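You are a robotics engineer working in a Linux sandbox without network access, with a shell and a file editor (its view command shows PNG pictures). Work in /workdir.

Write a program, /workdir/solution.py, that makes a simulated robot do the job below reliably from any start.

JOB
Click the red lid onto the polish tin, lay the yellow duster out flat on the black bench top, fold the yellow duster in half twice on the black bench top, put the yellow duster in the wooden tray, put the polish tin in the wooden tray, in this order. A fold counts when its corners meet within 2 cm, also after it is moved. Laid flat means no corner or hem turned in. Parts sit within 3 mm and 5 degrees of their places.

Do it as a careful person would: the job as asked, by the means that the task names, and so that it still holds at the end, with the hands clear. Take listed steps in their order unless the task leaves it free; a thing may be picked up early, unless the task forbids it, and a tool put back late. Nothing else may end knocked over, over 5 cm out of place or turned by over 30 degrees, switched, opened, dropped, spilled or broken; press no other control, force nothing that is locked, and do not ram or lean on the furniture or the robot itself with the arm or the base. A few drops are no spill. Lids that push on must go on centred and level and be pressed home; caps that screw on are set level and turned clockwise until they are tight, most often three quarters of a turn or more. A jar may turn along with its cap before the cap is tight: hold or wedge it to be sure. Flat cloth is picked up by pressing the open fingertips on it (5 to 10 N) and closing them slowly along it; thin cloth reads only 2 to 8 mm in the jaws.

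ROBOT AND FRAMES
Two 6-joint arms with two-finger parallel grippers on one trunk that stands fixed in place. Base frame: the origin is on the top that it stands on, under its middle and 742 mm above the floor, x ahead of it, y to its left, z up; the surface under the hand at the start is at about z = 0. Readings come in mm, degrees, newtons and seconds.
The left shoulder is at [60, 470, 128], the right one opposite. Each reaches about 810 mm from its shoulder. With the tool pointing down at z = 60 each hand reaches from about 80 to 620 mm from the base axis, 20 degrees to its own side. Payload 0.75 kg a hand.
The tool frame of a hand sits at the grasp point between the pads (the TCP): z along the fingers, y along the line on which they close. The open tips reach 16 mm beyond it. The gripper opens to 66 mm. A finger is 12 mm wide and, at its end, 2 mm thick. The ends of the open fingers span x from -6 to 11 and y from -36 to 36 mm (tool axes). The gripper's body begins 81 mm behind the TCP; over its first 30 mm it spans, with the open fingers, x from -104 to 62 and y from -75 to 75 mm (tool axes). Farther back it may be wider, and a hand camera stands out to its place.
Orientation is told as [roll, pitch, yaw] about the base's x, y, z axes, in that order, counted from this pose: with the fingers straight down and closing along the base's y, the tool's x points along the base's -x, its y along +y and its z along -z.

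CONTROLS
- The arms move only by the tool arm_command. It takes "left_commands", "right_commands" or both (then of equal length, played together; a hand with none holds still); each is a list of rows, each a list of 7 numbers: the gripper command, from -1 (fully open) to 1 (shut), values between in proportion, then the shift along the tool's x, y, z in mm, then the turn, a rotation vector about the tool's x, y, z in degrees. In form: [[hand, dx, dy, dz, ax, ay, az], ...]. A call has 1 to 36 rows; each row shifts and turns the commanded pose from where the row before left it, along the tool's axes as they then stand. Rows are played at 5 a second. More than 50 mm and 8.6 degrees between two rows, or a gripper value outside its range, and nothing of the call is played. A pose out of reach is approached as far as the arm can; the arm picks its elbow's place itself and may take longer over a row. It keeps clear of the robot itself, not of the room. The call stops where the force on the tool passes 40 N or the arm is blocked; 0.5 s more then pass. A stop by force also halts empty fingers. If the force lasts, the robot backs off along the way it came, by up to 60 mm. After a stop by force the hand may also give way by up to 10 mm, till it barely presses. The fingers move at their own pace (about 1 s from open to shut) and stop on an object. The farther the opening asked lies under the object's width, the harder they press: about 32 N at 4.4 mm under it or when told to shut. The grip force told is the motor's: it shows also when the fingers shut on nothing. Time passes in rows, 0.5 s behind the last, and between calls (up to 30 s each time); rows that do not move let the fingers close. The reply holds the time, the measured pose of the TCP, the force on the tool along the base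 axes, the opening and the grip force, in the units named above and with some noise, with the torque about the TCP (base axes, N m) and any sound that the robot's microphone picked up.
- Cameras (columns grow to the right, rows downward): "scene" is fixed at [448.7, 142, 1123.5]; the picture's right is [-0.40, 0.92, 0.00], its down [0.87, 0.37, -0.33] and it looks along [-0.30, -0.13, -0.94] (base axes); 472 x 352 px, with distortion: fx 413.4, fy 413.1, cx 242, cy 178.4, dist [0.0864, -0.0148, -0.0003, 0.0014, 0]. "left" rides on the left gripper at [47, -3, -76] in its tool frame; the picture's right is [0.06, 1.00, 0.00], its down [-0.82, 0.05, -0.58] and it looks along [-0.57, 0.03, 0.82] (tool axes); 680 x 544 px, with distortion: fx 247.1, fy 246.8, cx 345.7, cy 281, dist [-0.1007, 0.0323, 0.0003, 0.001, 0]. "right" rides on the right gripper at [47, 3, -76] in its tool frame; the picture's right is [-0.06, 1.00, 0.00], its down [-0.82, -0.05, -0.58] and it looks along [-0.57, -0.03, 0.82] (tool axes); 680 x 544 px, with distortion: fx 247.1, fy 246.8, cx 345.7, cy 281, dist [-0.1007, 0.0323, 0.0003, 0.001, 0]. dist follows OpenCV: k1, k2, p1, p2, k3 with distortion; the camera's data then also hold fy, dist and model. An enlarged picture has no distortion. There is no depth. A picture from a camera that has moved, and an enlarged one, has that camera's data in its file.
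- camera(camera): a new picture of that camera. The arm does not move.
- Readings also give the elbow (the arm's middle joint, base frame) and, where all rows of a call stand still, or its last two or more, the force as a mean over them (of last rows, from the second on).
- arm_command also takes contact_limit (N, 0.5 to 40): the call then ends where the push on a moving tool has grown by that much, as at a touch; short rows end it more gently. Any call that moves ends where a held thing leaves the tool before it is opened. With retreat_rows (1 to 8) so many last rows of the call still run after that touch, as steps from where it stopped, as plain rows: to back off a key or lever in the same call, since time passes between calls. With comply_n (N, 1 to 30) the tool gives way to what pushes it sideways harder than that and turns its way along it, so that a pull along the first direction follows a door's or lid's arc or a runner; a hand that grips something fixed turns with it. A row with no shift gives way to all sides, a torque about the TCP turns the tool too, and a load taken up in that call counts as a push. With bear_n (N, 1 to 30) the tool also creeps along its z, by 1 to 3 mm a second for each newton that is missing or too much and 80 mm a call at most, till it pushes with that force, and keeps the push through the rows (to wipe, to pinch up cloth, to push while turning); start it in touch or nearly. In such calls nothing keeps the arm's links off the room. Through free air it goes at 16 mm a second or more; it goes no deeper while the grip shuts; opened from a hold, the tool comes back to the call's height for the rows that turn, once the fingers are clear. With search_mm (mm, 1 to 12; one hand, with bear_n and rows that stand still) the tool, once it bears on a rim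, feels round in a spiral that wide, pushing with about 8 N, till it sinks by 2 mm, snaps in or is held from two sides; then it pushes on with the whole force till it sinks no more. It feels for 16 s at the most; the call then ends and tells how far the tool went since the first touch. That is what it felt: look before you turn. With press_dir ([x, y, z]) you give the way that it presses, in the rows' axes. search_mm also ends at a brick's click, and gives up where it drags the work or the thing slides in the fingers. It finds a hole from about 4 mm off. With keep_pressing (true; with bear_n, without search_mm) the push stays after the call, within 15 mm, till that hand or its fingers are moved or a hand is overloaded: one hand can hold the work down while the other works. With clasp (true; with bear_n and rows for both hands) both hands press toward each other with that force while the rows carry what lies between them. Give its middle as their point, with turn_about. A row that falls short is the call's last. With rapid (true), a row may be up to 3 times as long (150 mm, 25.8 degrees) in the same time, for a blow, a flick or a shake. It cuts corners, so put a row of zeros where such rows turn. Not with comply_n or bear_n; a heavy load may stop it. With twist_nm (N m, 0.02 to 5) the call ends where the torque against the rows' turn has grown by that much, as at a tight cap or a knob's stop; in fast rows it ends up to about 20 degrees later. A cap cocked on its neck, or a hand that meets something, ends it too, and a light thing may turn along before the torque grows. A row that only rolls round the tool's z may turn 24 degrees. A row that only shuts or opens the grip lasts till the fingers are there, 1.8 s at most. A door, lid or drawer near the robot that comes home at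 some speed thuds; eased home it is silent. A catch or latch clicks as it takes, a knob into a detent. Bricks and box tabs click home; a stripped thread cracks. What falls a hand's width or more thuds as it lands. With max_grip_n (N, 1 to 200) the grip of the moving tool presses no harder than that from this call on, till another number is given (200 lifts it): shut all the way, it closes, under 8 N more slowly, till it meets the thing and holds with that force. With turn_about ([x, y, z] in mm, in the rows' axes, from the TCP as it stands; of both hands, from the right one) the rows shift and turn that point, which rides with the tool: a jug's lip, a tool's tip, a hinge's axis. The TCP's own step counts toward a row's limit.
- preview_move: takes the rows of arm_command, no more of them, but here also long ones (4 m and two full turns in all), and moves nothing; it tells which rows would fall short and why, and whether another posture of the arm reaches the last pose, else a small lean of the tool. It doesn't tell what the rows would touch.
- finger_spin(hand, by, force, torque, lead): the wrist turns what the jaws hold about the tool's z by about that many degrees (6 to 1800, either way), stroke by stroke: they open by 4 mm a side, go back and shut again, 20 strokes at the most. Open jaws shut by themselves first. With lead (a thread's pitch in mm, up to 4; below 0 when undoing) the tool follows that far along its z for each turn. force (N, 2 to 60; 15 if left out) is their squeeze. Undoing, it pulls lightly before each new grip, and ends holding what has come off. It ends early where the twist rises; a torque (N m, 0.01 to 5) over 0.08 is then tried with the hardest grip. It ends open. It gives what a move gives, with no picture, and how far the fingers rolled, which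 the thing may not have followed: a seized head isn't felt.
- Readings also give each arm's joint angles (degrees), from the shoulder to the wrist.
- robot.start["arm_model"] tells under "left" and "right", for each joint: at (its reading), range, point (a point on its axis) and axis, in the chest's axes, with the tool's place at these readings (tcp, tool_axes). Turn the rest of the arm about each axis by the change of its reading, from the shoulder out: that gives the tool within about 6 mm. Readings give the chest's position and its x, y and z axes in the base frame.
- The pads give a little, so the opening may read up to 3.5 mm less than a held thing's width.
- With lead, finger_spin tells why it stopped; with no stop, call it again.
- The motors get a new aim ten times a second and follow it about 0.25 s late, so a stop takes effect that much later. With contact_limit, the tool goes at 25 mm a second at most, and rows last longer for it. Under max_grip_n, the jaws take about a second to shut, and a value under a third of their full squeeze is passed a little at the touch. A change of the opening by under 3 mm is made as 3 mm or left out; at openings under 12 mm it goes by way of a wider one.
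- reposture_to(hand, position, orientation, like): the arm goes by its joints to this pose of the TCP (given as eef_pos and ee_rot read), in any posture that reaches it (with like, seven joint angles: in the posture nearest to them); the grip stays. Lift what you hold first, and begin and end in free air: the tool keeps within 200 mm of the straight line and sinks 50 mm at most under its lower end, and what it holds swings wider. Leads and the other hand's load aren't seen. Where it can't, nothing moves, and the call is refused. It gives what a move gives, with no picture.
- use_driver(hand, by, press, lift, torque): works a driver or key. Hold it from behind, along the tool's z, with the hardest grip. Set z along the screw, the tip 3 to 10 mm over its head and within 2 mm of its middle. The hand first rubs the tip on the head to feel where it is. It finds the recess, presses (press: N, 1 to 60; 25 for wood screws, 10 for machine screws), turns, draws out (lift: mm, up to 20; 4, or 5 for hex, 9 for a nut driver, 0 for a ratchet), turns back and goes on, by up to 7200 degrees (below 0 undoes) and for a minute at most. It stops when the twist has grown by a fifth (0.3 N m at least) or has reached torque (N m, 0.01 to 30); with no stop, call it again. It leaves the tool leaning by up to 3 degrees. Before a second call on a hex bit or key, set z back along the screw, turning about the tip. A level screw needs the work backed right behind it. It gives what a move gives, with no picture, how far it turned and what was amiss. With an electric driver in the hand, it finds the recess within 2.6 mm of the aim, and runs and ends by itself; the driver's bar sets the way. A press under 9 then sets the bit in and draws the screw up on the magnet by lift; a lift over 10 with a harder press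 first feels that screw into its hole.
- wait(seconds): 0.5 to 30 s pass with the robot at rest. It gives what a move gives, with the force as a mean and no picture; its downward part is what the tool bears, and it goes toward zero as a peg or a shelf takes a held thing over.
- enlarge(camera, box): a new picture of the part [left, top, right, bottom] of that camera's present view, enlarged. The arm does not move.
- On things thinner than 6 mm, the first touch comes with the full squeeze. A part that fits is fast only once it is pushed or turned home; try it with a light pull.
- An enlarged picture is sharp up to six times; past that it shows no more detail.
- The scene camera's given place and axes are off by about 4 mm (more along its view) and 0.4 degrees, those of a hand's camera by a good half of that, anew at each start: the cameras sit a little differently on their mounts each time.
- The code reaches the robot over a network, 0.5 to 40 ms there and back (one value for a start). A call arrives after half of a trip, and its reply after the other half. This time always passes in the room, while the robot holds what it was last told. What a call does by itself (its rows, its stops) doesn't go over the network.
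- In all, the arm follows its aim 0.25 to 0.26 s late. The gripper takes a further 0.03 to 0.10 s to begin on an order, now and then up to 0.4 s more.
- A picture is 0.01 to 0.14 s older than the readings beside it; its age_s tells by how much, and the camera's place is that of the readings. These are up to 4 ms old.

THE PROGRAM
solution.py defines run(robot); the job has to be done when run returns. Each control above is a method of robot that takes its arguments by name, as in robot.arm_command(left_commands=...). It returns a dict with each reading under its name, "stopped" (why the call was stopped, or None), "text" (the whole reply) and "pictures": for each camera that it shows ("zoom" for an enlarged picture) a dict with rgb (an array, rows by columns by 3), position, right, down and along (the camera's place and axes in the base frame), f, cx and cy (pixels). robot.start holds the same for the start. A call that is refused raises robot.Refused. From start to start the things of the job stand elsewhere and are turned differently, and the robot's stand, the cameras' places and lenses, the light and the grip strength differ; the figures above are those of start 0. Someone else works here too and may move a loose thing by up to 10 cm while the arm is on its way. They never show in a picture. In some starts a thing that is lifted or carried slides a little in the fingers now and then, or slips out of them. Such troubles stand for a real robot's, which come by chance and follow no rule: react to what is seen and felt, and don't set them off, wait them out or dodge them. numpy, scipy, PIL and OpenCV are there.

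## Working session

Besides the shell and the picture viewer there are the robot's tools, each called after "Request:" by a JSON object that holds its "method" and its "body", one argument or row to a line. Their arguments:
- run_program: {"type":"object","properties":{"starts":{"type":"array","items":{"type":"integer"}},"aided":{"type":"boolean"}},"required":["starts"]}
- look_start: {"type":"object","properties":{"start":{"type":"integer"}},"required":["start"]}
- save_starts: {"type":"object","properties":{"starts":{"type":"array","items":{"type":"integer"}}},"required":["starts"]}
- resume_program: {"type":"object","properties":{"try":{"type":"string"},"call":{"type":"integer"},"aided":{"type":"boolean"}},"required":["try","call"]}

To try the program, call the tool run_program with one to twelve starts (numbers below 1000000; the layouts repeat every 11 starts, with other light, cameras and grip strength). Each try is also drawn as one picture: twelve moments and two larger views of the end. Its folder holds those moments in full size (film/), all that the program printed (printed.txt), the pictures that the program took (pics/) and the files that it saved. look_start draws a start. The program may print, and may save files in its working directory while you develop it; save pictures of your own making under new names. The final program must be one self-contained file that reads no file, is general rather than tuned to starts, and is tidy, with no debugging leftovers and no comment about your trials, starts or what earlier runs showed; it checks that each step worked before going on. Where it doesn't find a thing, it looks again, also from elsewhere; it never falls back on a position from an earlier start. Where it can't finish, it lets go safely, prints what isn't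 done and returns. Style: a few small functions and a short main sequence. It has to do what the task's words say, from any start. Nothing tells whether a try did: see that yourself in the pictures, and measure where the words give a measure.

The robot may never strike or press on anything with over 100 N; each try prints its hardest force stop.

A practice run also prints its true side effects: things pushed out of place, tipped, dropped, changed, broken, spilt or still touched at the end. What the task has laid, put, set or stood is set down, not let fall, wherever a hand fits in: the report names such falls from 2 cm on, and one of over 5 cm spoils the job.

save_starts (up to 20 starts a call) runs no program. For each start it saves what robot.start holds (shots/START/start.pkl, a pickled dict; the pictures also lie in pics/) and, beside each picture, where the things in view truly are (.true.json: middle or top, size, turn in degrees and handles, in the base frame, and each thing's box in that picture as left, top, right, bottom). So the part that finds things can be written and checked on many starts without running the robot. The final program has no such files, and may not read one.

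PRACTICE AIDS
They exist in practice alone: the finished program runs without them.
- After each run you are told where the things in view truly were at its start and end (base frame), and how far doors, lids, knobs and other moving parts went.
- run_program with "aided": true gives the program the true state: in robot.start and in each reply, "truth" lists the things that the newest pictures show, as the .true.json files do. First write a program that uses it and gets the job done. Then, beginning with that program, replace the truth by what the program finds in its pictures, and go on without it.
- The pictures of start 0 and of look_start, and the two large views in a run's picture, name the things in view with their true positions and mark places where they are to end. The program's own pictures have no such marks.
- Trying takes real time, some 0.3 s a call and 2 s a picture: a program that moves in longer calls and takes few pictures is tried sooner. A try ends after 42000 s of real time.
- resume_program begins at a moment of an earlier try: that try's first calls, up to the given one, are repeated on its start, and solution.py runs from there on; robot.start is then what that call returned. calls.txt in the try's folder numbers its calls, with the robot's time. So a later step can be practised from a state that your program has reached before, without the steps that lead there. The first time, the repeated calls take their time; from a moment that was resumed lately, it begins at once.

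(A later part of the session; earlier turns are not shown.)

View /workdir/v/a.png

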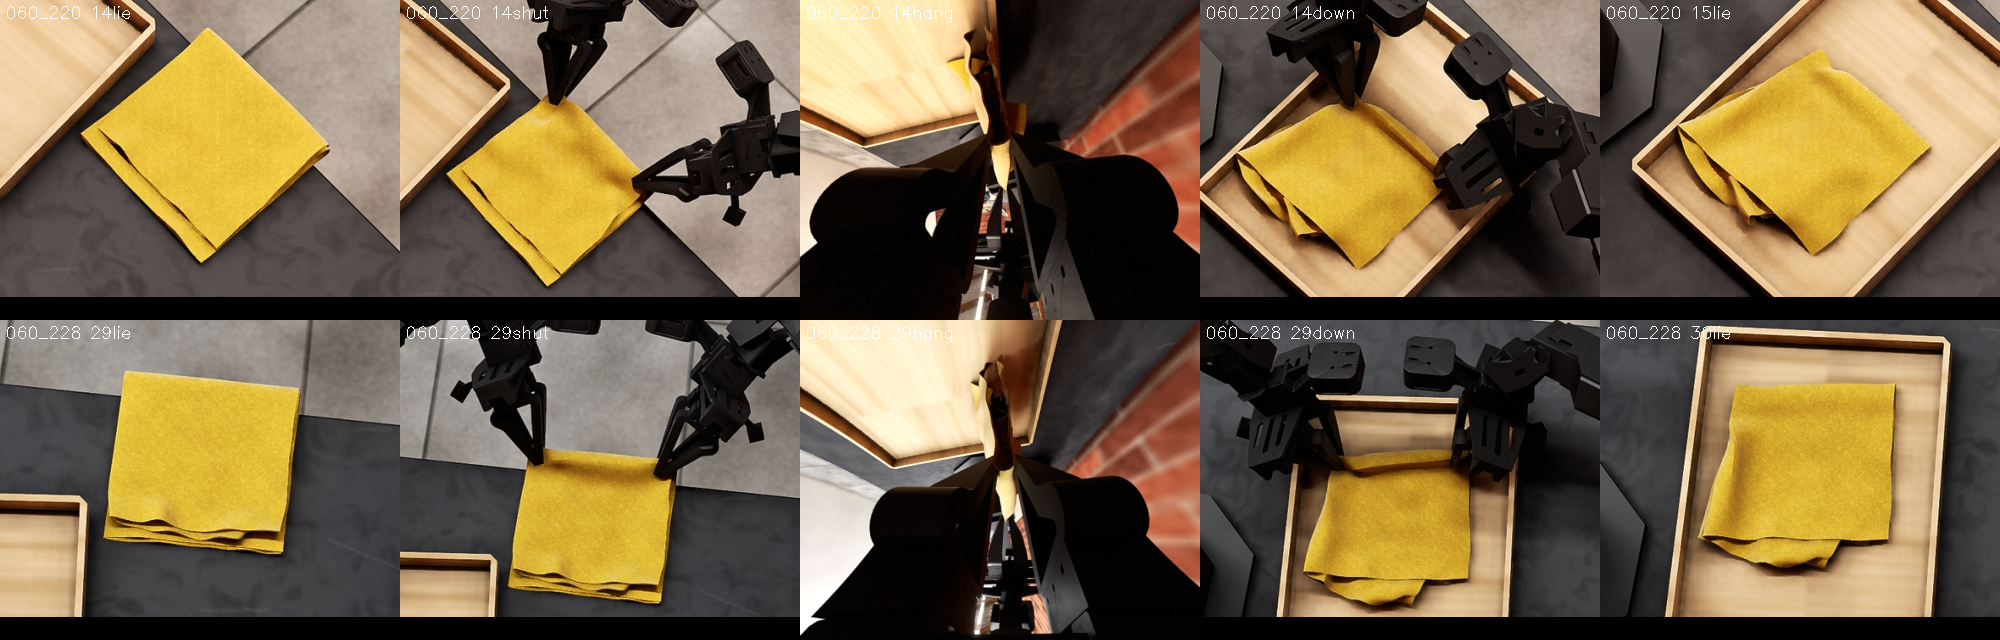

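```bash
cd /workdir; ls; wc -l src/*.py; cat src/a_*.py src/b_*.py
```

```text
__pycache__
build.sh
dev
old
pics
runs
shots
solution.py
src
start0
v
  241 src/a_geometry.py
  124 src/b_calib.py
  141 src/c_rig.py
   64 src/d_setup.py
  103 src/e_find.py
  157 src/f_tin.py
  135 src/g_shape.py
  191 src/h_handle.py
  200 src/i_flatten.py
  137 src/j_edge.py
   92 src/k_fold.py
  130 src/l_tray.py
   40 src/m_main.py
 1755 total
"""Close the polish tin, lay the duster out, fold it twice and put both in the tray.

Lengths are in mm, angles in degrees and places in the base frame, with the bench top at z = 0.
A pose is a pair (point, rotation matrix) of a hand's tool.
"""
from collections import namedtuple
from itertools import count, permutations, product

import cv2
import numpy as np
from scipy.ndimage import gaussian_filter1d, maximum_filter1d
from scipy.optimize import least_squares
from scipy.spatial.transform import Rotation

HANDS = ("left", "right")
SHOULDER = {"left": np.array([60.0, 470, 128]), "right": np.array([60.0, -470, 128])}
UPPER_ARM, FOREARM, TOOL = np.array([60.0, 0, 300]), np.array([0.0, 0, 300]), 200.0
JOINT_LOW, JOINT_HIGH = (-165, -95, 36, -165, -95, -160), (165, 66, 168, 165, 118, 160)
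X, Y, Z = np.eye(3)
FINGERS_DOWN = np.diag([-1.0, 1, -1])
FLANGE = np.array([[0.0, 0, 1], [0, 1, 0], [-1, 0, 0]])
TIP = 16.0  # the fingertips reach this far beyond the tool point
WIDEST = 66.0
BODY = np.array([(x, y, z) for x in (-104, -62, -20, 20, 62) for y in (-75, -38, 0, 38, 75) for z in (-81, -130)], float)


class Trouble(Exception):
    """A step cannot be finished."""


# ---------------------------------------------------------------- geometry

def vec(*values):
    return np.array(values, float)


def norm(v):
    return np.linalg.norm(v, axis=-1)


def unit(v):
    return v / norm(v)[..., None]


def at(point, z):
    """The point's place on the bench, at height z."""
    return vec(point[0], point[1], z)


def turn(rotation_vector):
    return cv2.Rodrigues(np.radians(np.asarray(rotation_vector, float)))[0]


def turn_between(a, b):
    """Rotation vector from orientation a to b, in the axes of a."""
    return Rotation.from_matrix(a.T @ b).as_rotvec(degrees=True)


def bearing(v):
    return np.degrees(np.arctan2(v[1], v[0]))


def heading(angle):
    return turn(angle * Z) @ X


def wrap(angle):
    return (angle + 180) % 360 - 180


def aim(yaw, tilt=0.0, toward=None):
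    """Fingers down with the camera looking along `yaw`, then leaned to point `toward` a bearing."""
    toward = yaw if toward is None else toward
    return turn(-tilt * heading(toward + 90)) @ turn(yaw * Z) @ FINGERS_DOWN


def outward(hand, point):
    return bearing(at(point, 0) - SHOULDER[hand])


def other(hand):
    return "left" if hand == "right" else "right"


def forward(hand, q):
    """Tool pose for the six joint angles."""
    waist = turn(q[0] * Z)
    fore = waist @ turn((q[1] + q[2]) * Y)
    wrist = SHOULDER[hand] + waist @ turn(q[1] * Y) @ UPPER_ARM + fore @ FOREARM
    rot = fore @ turn(-90 * Y) @ turn(q[3] * X) @ turn(q[4] * Y) @ turn(q[5] * X) @ FLANGE
    return wrist + TOOL * rot[:, 2], rot


def inverse(hand, point, rot, roll=0.0):
    """Joint angles for a tool pose, in the wrist posture whose forearm roll is nearest to `roll`."""
    wrist = point - TOOL * rot[:, 2] - SHOULDER[hand]
    reach, upper, lower = norm(wrist[:2]), norm(UPPER_ARM), norm(FOREARM)
    spread = (upper ** 2 + wrist @ wrist - lower ** 2) / (2 * upper * norm(wrist))
    lean = np.arctan2(reach, wrist[2]) - np.arccos(np.clip(spread, -1, 1))
    fore = np.degrees(np.arctan2(reach - upper * np.sin(lean), wrist[2] - upper * np.cos(lean)))
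    shoulder = np.degrees(lean - np.arctan2(UPPER_ARM[0], UPPER_ARM[2]))
    w = (turn(bearing(wrist) * Z) @ turn((fore - 90) * Y)).T @ rot @ FLANGE.T
    a, c = np.degrees(np.arctan2(w[1, 0], -w[2, 0])), np.degrees(np.arctan2(w[0, 1], w[0, 2]))
    b = np.degrees(np.arccos(np.clip(w[0, 0], -1, 1)))
    if abs(wrap(a - roll)) > 90:
        a, b, c = wrap(a + 180), -b, wrap(c + 180)
    return vec(bearing(wrist), shoulder, fore - shoulder, a, b, c)


def reachable(hand, point, rot):
    q = inverse(hand, point, rot)
    return bool(np.all(q > JOINT_LOW) and np.all(q < JOINT_HIGH))


def fingertips(pose):
    return pose[0] + TIP * pose[1][:, 2]


def tipped(tip, rot):
    return tip - TIP * rot[:, 2], rot


def touching(spot, rot):
    """The pose in which the lowest part of the fingertips is at a spot."""
    lean = at(rot[:, 2], 0)
    return tipped(spot + 18 * lean + 12 * norm(lean) * Z, rot)


def backed(pose, way):
    return pose[0] - way * pose[1][:, 2], pose[1]


def raised(pose, way):
    return pose[0] + way * Z, pose[1]


def has_room(point, rot, fence=None):
    """Whether the gripper's body is clear of the leaning trunk, and in front of a plane (point, normal) if one is given."""
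    body = point + BODY @ rot.T
    clear = norm(body[:, :2] + np.outer(0.24 * (body[:, 2] - 50), X[:2])).min() > 42
    return clear and (fence is None or ((body - fence[0]) @ fence[1]).min() > 5)


def reaching(hand, spot, yaw, towards=(), leans=range(0, 80, 4), fence=None, tilt=np.zeros(3)):
    """The pose that touches a spot, leaned toward one of the bearings no more than the arm needs; None if there is none."""
    for lean in leans:
        for toward in (towards or [outward(hand, spot)])[:None if lean else 1]:
            pose = touching(spot, turn(tilt) @ aim(yaw, lean, toward))
            if has_room(*pose, fence) and reachable(hand, *pose):
                return pose
    return None


# ---------------------------------------------------------------- pictures

def lens(picture):
    matrix = np.array([[picture["f"], 0, picture["cx"]], [0, picture.get("fy", picture["f"]), picture["cy"]], [0, 0, 1]])
    return matrix, np.asarray(picture.get("dist", np.zeros(5)), float)


def camera_axes(picture):
    return np.column_stack([picture["right"], picture["down"], picture["along"]])


def placed(picture, position, axes):
    return {**picture, "position": position, "right": axes[:, 0], "down": axes[:, 1], "along": axes[:, 2]}


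def project(picture, points):
    """Pixels of points; those beside or behind the camera fall far outside the picture."""
    local = (np.reshape(points, (-1, 3)) - picture["position"]) @ camera_axes(picture)
    matrix, (k1, k2, p1, p2, k3) = lens(picture)
    ahead = local[:, 2] > 0.4 * norm(local)
    x, y = (local[:, :2] / np.where(ahead, local[:, 2], 1)[:, None]).T
    r2 = x * x + y * y
    k = 1 + r2 * (k1 + r2 * (k2 + r2 * k3))
    bent = np.column_stack([x * k + 2 * p1 * x * y + p2 * (r2 + 2 * x * x), y * k + p1 * (r2 + 2 * y * y) + 2 * p2 * x * y])
    return np.where(ahead[:, None], bent * matrix.diagonal()[:2] + matrix[:2, 2], -1e4)


def rays(picture, pixels):
    pixels = np.reshape(pixels, (-1, 1, 2)).astype(float)
    flat = cv2.undistortPointsIter(pixels, *lens(picture), None, None, (3, 40, 1e-6))[:, 0]
    return unit(np.column_stack([flat, np.ones(len(flat))]) @ camera_axes(picture).T)


def on_level(picture, pixels, z=0.0):
    """Where the pixels' rays meet the level plane at height z."""
    ways = rays(picture, pixels)
    return picture["position"] + ways * ((z - picture["position"][2]) / np.minimum(ways[:, 2:], -1e-3))


class Map:
    """A square grid on the bench, into which pictures are drawn as seen from straight above."""

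    def __init__(self, middle, half, step):
        self.origin, self.step = np.asarray(middle[:2]) - half, step
        self.size = int(2 * half / step)
        self.places = self.place(np.stack(np.meshgrid(range(self.size), range(self.size)), -1))

    def place(self, cells, z=0.0):
        flat = self.origin + np.asarray(cells, float) * self.step
        return np.concatenate([flat, np.full_like(flat[..., :1], z)], -1)

    def cell(self, points):
        return (np.asarray(points)[..., :2] - self.origin) / self.step

    def draw(self, picture, *layers, z=0.0):
        pixels = project(picture, self.places + z * Z).reshape(self.size, self.size, 2).astype(np.float32)
        return [cv2.remap(layer, pixels, None, cv2.INTER_LINEAR) for layer in layers]


def blur(image, sigma):
    return cv2.GaussianBlur(np.asarray(image, np.float32), (0, 0), sigma)


def disc(radius):
    return cv2.getStructuringElement(cv2.MORPH_ELLIPSE, (2 * int(radius) + 1,) * 2)


def patches(mask, least=1):
    """The connected parts of a mask with at least so many pixels, the largest first."""
    total, labels, stats, _ = cv2.connectedComponentsWithStats(mask.astype(np.uint8))
    return [labels == i for i in sorted(range(1, total), key=lambda i: -stats[i, 4]) if stats[i, 4] >= least]


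def outline(mask):
    contours = cv2.findContours(mask.astype(np.uint8), cv2.RETR_EXTERNAL, cv2.CHAIN_APPROX_NONE)[0]
    return max(contours, key=len)[:, 0].astype(float)


def past_fingers(picture):
    """Mask of the pixels that the open fingers leave free; all of them for the scene camera."""
    height, width = picture["rgb"].shape[:2]
    if picture["camera"] == "scene":
        return np.ones((height, width), np.uint8)
    rim = [(-1.8, -1.6), (1.8, -1.6), (1.8, -0.12), (1.1, -0.1), (0.3, -0.31), (0.24, -0.08), (0.55, 0.82), (0.68, 1.3),
           (-0.68, 1.3), (-0.57, 0.82), (-0.24, -0.08), (-0.29, -0.31), (-1.15, -0.14), (-1.8, -0.15)]
    matrix = lens(picture)[0]
    return cv2.fillPoly(np.zeros((height, width), np.uint8), [np.int32(rim * matrix.diagonal()[:2] + matrix[:2, 2])], 1)


# ---------------------------------------------------------------- calibration

class Calibration:
    """What lies between the readings and the truth: joint zeros, sag, arm bases and camera mounts."""

    ARM = vec(1.5, 1, 1.5, 4, 3, 2, 0.5, 0.5, 0.5, 10, 10, 10, 0.5, 0.5, 1.5, 1.5, 1.5, 0.2, 0.2, 0.2)
    SCENE = vec(4, 4, 6, 0.4, 0.4, 0.4)
    COUNT = 2 * len(ARM) + len(SCENE)

    def __init__(self, values=None):
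        self.values = np.zeros(self.COUNT) if values is None else values
        left, right, scene = np.split(self.values * np.r_[self.ARM, self.ARM, self.SCENE], [len(self.ARM), 2 * len(self.ARM)])
        self.arm = {hand: np.split(errors, [6, 9, 12, 14]) for hand, errors in zip(HANDS, (left, right))}
        self.mount = {"scene": scene, **{hand: self.arm[hand][4] for hand in HANDS}}

    def joint_error(self, hand, q):
        zeros, sag = self.arm[hand][:2]
        upper, fore, tool = np.sin(np.radians([q[1] + 11, q[1] + q[2], q[1] + q[2] + q[4]]))
        return zeros + vec(0, sag[0] * (upper + fore), sag[1] * fore, 0, sag[2] * tool, 0)

    def true_pose(self, hand, q):
        """Where the tool is when its joints read q."""
        point, rot = forward(hand, q + self.joint_error(hand, q))
        shift, lean = self.arm[hand][2], turn([*self.arm[hand][3], 0])
        return SHOULDER[hand] + shift + lean @ (point - SHOULDER[hand]), lean @ rot

    def joints_for(self, hand, point, rot, roll=0.0):
        """What the joints must read for the tool to be at this pose."""
        shift, lean = self.arm[hand][2], turn([*self.arm[hand][3], 0])
        q = inverse(hand, SHOULDER[hand] + lean.T @ (point - shift - SHOULDER[hand]), lean.T @ rot, roll)
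        return q - self.joint_error(hand, q)

    def correct(self, picture):
        """The picture with its camera's true place and axes."""
        camera, (position, axes) = picture["camera"], picture["mount"]
        position, axes = position + self.mount[camera][:3], turn(self.mount[camera][3:]) @ axes
        if camera == "scene":
            return placed(picture, position, axes)
        point, rot = self.true_pose(camera, picture["joints"])
        return placed(picture, point + rot @ position, rot @ axes)


def bench_grain(picture, grid):
    """The bench top's faint scratches and smudges on the grid, and the mask of where they show."""
    rgb = blur(picture["rgb"], 0.7)
    top = rgb.max(2)
    plain = (top - rgb.min(2) < 0.4 * top + 4) & (top > 12) & (top < 170)
    shade, seen = grid.draw(picture, np.log(rgb.mean(2) + 5), plain * np.float32(past_fingers(picture)))
    sharp = norm(grid.places - picture["position"]) ** 2 < 3.5 * picture["position"][2] * picture["f"]
    smooth = cv2.morphologyEx(shade, cv2.MORPH_GRADIENT, disc(2)) < 0.3
    parts = patches(cv2.erode(np.uint8((seen > 0.99) & sharp & smooth), disc(2)), 1500)
    mask = np.float32(sum(parts, np.zeros(shade.shape)))

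    def mean(image, sigma):
        return blur(image * mask, sigma) / (blur(mask, sigma) + 1e-6)

    grain = (mean(shade, 0.9) - mean(shade, 5)) * mask
    return np.clip(grain / np.sqrt(mean(grain ** 2, 10) + 0.004 ** 2), -3, 3), mask


def match_grain(first, second, search, half=16):
    """Rows (x1, y1, x2, y2) of grid cells that show the same spot in two views."""
    (grain, mask), (target, target_mask) = first, second
    size = (2 * half + 1,) * 2
    shared = (cv2.blur(mask, size) > 0.85) & (cv2.blur(target_mask, size) > 0.5)
    energy = np.pad(cv2.boxFilter(target ** 2, -1, size, normalize=False), search + half) + 100
    grain, target, pairs = np.pad(grain, search + half), np.pad(target, search + half), []
    for y, x in np.argwhere(shared[::16, ::16]) * 16 + search + half:
        patch = grain[y - half:y + half + 1, x - half:x + half + 1]
        window = target[y - half - search:y + half + search + 1, x - half - search:x + half + search + 1]
        score = cv2.matchTemplate(window, patch, cv2.TM_CCORR)
        score /= np.sqrt((patch ** 2).sum() * energy[y - search:y + search + 1, x - search:x + search + 1] + 1e-6)
        v, u = np.unravel_index(score.argmax(), score.shape)
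        if score[v, u] > 0.4 and 0 < min(u, v) and max(u, v) < 2 * search:
            fine = [(a - c) / (2 * (a - 2 * b + c)) for a, b, c in (score[v, u - 1:u + 2], score[v - 1:v + 2, u])]
            pairs.append(vec(x, y, x + u - search + fine[0], y + v - search + fine[1]) - search - half)
    if len(pairs) >= 6:
        pairs = np.array(pairs)
        warp, good = cv2.estimateAffine2D(pairs[:, :2].copy(), pairs[:, 2:].copy(), ransacReprojThreshold=2.5)
        if warp is not None and good.sum() >= 6 and np.abs(warp[:, :2] - np.eye(2)).max() < 0.3:
            return pairs[good[:, 0] > 0]
    return np.zeros((0, 4))


def shared_spots(pictures, grid, search):
    """For each spot of the bench that two pictures share: both their numbers and rays (camera axes)."""
    grains = [bench_grain(picture, grid) for picture in pictures]
    numbers, ways = [np.zeros((0, 2), int)], [np.zeros((0, 2, 3))]
    for i, j in zip(*np.triu_indices(len(pictures), 1)):
        pairs = match_grain(grains[i], grains[j], search)
        pairs = pairs[::1 + len(pairs) // 40]
        numbers.append(np.tile((i, j), (len(pairs), 1)))
        ways.append(np.stack([(grid.place(cells) - pictures[k]["position"]) @ camera_axes(pictures[k])
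                              for k, cells in ((i, pairs[:, :2]), (j, pairs[:, 2:]))], 1))
    return np.concatenate(numbers), np.concatenate(ways)


def fit_calibration(pictures, middle):
    """The calibration under which all pictures agree on the bench, and how many spots each camera shares."""
    calibration, grid = Calibration(), Map(middle, 330, 1.5)
    heights = vec(*(picture["position"][2] for picture in pictures))
    postures = [(picture["camera"], picture["joints"]) for picture in pictures if picture["camera"] in HANDS]
    read = np.array([forward(*posture)[0] for posture in postures])

    def gaps(trial):
        views = [trial.correct(picture) for picture in pictures]
        origin = np.array([view["position"] for view in views])[numbers]
        way = np.einsum("nkij,nkj->nki", np.array([camera_axes(view) for view in views])[numbers], ways)
        spot = origin[..., :2] - way[..., :2] * origin[..., 2:] / way[..., 2:]
        return (spot[:, 0] - spot[:, 1]) * (heights[numbers] / origin[..., 2]).mean(1, keepdims=True)

    def misfit(values, scale):
        trial = Calibration(values)
        gap = gaps(trial)
        drift = np.array([trial.true_pose(*posture)[0] for posture in postures]) - read
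        return np.r_[(0.5 * gap / np.sqrt(1 + norm(gap)[:, None] / scale)).ravel(), drift.ravel() / 10, values]

    for search in (44, 24, 8):
        numbers, ways = shared_spots([calibration.correct(picture) for picture in pictures], grid, search)
        calibration = Calibration(least_squares(misfit, calibration.values, args=(search / 16,), max_nfev=12).x)
    agreeing = [pictures[k]["camera"] for k in numbers[norm(gaps(calibration)) < 2].ravel()]
    return calibration, {camera: agreeing.count(camera) for camera in (*HANDS, "scene")}
```

```bash
cd /workdir; cat src/c_*.py src/d_*.py
```

```text
# ---------------------------------------------------------------- the robot

def row(a, b, opening):
    """The row of an arm command that leads from pose a to pose b."""
    return [round(float(v), 4) for v in (1 - 2 * opening / WIDEST, *a[1].T @ (b[0] - a[0]), *turn_between(a[1], b[1]))]


class Rig:
    """The two arms and three cameras, moved and read in true coordinates."""

    PLAY = vec(0.33, 0.46, 0.42, 0.15, 0.12, 0.25)  # how far friction keeps each joint behind its command

    def __init__(self, robot):
        self.robot, self.reading, self.calibration = robot, dict(robot.start), Calibration()
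        self.command, self.heard = {hand: self.joints(hand) for hand in HANDS}, ""
        self.opening = {hand: WIDEST if self.width(hand) > 60 else 0.0 for hand in HANDS}
        self.scene = self.tagged("scene", robot.start["pictures"].get("scene") or robot.camera(camera="scene")["pictures"]["scene"])

    def read_pose(self, hand):
        rot = Rotation.from_euler("xyz", self.reading[hand + "_ee_rot"], degrees=True).as_matrix() @ FINGERS_DOWN
        return vec(*self.reading[hand + "_eef_pos"]), rot

    def joints(self, hand):
        roll = self.reading[hand + "_joint angles"][4] * (-1 if hand == "left" else 1)
        return inverse(hand, *self.read_pose(hand), roll)

    def pose(self, hand):
        return self.calibration.true_pose(hand, self.joints(hand))

    def width(self, hand):
        return self.reading[hand + "_gripper_width"]

    def tagged(self, camera, picture):
        point, rot = (np.zeros(3), np.eye(3)) if camera == "scene" else self.read_pose(camera)
        mount = rot.T @ (picture["position"] - point), rot.T @ camera_axes(picture)
        joints = None if camera == "scene" else self.joints(camera)
        return self.calibration.correct({**picture, "camera": camera, "mount": mount, "joints": joints})

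    def look(self, camera):
        reply = self.robot.camera(camera=camera)
        self.reading.update(reply)
        picture = self.tagged(camera, reply["pictures"][camera])
        if camera == "scene":
            self.scene = picture
        return picture

    def look_at(self, middle, half):
        """The scene camera's enlarged picture of a square of the bench."""
        scene = self.calibration.correct(self.scene)
        pixels = project(scene, [middle + half * heading(angle) for angle in range(0, 360, 45)])
        size = vec(*scene["rgb"].shape[1::-1])
        low = np.clip(pixels.min(0), 0, size - 24)
        box = [int(v) for v in (*low, *np.clip(pixels.max(0), low + 24, size))]
        return self.tagged("scene", self.robot.enlarge(camera="scene", box=box)["pictures"]["zoom"])

    def play(self, tracks, rest=0, **options):
        """Send each hand along its track of (joint angles, opening), one entry a row. True if nothing stopped it."""
        rows, ends = {}, {}
        for hand, track in tracks.items():
            before, rows[hand] = self.joints(hand), []
            lag, pose = self.command[hand] - before, forward(hand, self.command[hand])
            for q, opening in track:
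                lag, before = np.clip(lag + 5 * wrap(q - before), -self.PLAY, self.PLAY), q
                last, pose = pose, forward(hand, q + lag)
                rows[hand].append(row(last, pose, opening))
            rows[hand] += [row(pose, pose, track[-1][1])] * rest
            ends[hand], self.opening[hand] = before + lag, track[-1][1]
        finished = self.send(rows, **options)
        for hand in tracks:
            lag = np.clip(wrap(ends[hand] - self.joints(hand)), -self.PLAY, self.PLAY)
            self.command[hand] = self.joints(hand) + lag * finished
        return finished

    def send(self, rows, **options):
        steps = np.concatenate(list(rows.values()))
        if norm(steps[:, 1:4]).max() > 49.5 or norm(steps[:, 4:]).max() > 8.5:
            options["rapid"] = True
        for first in range(0, len(next(iter(rows.values()))), 36):
            self.reading.update(self.robot.arm_command(**{hand + "_commands": r[first:first + 36] for hand, r in rows.items()}, **options))
            self.heard += " ".join(line for line in self.reading["text"].splitlines() if line.startswith("heard"))
            if self.reading["stopped"]:
                return False
        return True

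    def move(self, paths, pace=45.0, ease=False, rest=0, **options):
        """Move hands together in straight lines through their poses, at `pace` mm a row. A third entry sets the opening."""
        now = {hand: (*self.pose(hand), self.opening[hand]) for hand in paths}
        tracks = {hand: [(self.joints(hand), None)] for hand in paths}
        for goals in zip(*paths.values()):
            goals = {hand: (*goal, now[hand][2])[:3] for hand, goal in zip(paths, goals)}
            twist = {hand: turn_between(now[hand][1], goals[hand][1]) for hand in paths}
            length = max(max(norm(goals[hand][0] - now[hand][0]) / pace, norm(twist[hand]) / max(pace / 4, 6)) for hand in paths)
            shares = np.linspace(0, 1, int(np.ceil(length * (1.3 if ease else 1) + 1e-6)) + 1)[1:]
            for share in shares - np.sin(2 * np.pi * shares) / 10 if ease else shares:
                for hand, (point, rot, _) in now.items():
                    pose = point + share * (goals[hand][0] - point), rot @ turn(share * twist[hand])
                    tracks[hand].append((self.calibration.joints_for(hand, *pose, tracks[hand][-1][0][3]), goals[hand][2]))
            now = goals
        return self.play({hand: track[1:] for hand, track in tracks.items()}, rest, **options)

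    def swing(self, goals, pace=70.0, rest=0):
        """Move hands together to their poses by turning each joint evenly, for long ways through free air."""
        starts = {hand: self.joints(hand) for hand in goals}
        ends = {hand: self.calibration.joints_for(hand, *goal[:2]) for hand, goal in goals.items()}
        length = 1.0
        for hand in goals:
            poses = [forward(hand, q) for q in np.linspace(starts[hand], ends[hand], 9)]
            for (a, rot_a), (b, rot_b) in zip(poses, poses[1:]):
                length = max(length, 8 * norm(b - a) / pace, 32 * norm(turn_between(rot_a, rot_b)) / pace)
        shares = np.linspace(0, 1, int(np.ceil(length)) + 2)[1:]
        shares -= np.sin(2 * np.pi * shares) / 16
        return self.play({hand: [(starts[hand] + share * (ends[hand] - starts[hand]), (*goal, self.opening[hand])[2]) for share in shares]
                          for hand, goal in goals.items()}, rest)

    def settle(self, goals, within=2.0, tries=3):
        """Correct the hands' poses till they are within so many mm of their goals. True if they are."""
        for left in range(tries, -1, -1):
            off = {hand: [goal] for hand, goal in goals.items() if norm(self.pose(hand)[0] - goal[0]) > within}
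            if not off or not left:
                return not off
            self.move(off)

    def nudge(self, paths, **options):
        """Move hands by the steps between their poses, one a row: for hands that press on something and lag their command."""
        rows = {}
        for hand, path in paths.items():
            read = [forward(hand, self.calibration.joints_for(hand, *pose[:2], self.joints(hand)[3])) for pose in path]
            openings = [(*pose, self.opening[hand])[2] for pose in path[1:]]
            rows[hand], self.opening[hand] = [row(*step) for step in zip(read, read[1:], openings)], openings[-1]
        self.send(rows, **options)
        self.command.update({hand: self.joints(hand) for hand in paths})

    def grip(self, hands, opening, rows=1, **options):
        """Set the fingers' opening and stand still for so many rows."""
        self.opening.update({hand: opening for hand in hands})
        self.send({hand: [[1 - 2 * opening / WIDEST] + [0] * 6] * rows for hand in hands}, **options)

    def lift(self, hands, way=24):
        """Take hands that have been pressing straight up."""
        self.nudge({hand: [raised(self.pose(hand), z) for z in np.linspace(0, way, 4)] for hand in hands})


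# ---------------------------------------------------------------- getting ready

def side(hand):
    return 1 if hand == "left" else -1


def parked(hand):
    return vec(280, 490 * side(hand), 220), aim(0), WIDEST


def rise(rig, height=130.0):
    """Bring hands that are low straight up."""
    low = {hand: [(at(point, height), rot)] for hand in HANDS for point, rot in [rig.pose(hand)] if point[2] < height - 30}
    for hand, [(point, rot)] in low.items():
        if not reachable(hand, point, rot):
            low[hand] = [(point - 50 * heading(outward(hand, point)), rot)]
    if low:
        rig.move(low)


def park(rig, rest=0):
    rise(rig)
    away = {hand: parked(hand) for hand in HANDS if norm(rig.pose(hand)[0] - parked(hand)[0]) > 20 or rig.opening[hand] < WIDEST}
    if away:
        rig.swing(away, rest=rest)


def tour(rig):
    """Pictures of the free part of the bench, from many postures and with all cameras."""
    s = side(rig.near)
    stops = {rig.near: [(300, 320, 230, 0, 0, 0), (260, 220, 150, -70, 0, 0), (290, 80, 150, -60, 0, 0), (260, 60, 280, 0, 25, 0),
                        (210, 130, 160, 0, 45, 0), (230, 170, 170, 30, 35, 70), (240, 200, 150, 70, 0, 0), (280, 260, 200, 20, -20, 20)],
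             rig.far: [(270, -60, 250, 0, 10, 0), (260, 0, 150, -60, 0, 0), (250, 20, 170, -20, 35, -50), (250, 130, 150, 0, 40, 0),
                       (250, 60, 280, 20, 35, 0), (250, 20, 150, 60, 10, 0), (290, -20, 190, 30, 30, 50)]}
    pictures = [rig.look_at(vec(x, y * s, 0), 130) for x, y in ((250, 30), (250, 250), (120, 150))]
    for hand in stops:
        for x, y, z, yaw, tilt, toward in stops[hand]:
            point = vec(x, y * s, z)
            rig.swing({hand: (point, aim(outward(hand, point) - s * yaw, tilt, outward(hand, point) - s * toward))}, rest=2)
            pictures.append(rig.look(hand))
        rig.swing({hand: parked(hand)})
    return pictures


def calibrate(rig):
    pictures = []
    for _ in range(2):
        pictures += tour(rig)
        rig.calibration, shared = fit_calibration(pictures, vec(220, 130 * side(rig.near)))
        if min(shared.values()) > 100:
            return
    raise Trouble("the cameras do not agree on where the bench is")


def get_ready(rig):
    """The duster is worked on beside the tray: the hand on that side is the near one, the hand on the tray's side the far one."""
    park(rig, rest=2)
    tray, _ = search(rig, find_tray, "tray")
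    rig.near, rig.far = HANDS if tray[1] < 0 else HANDS[::-1]
    park(rig)
    calibrate(rig)
    rig.front = find_front(rig)
```

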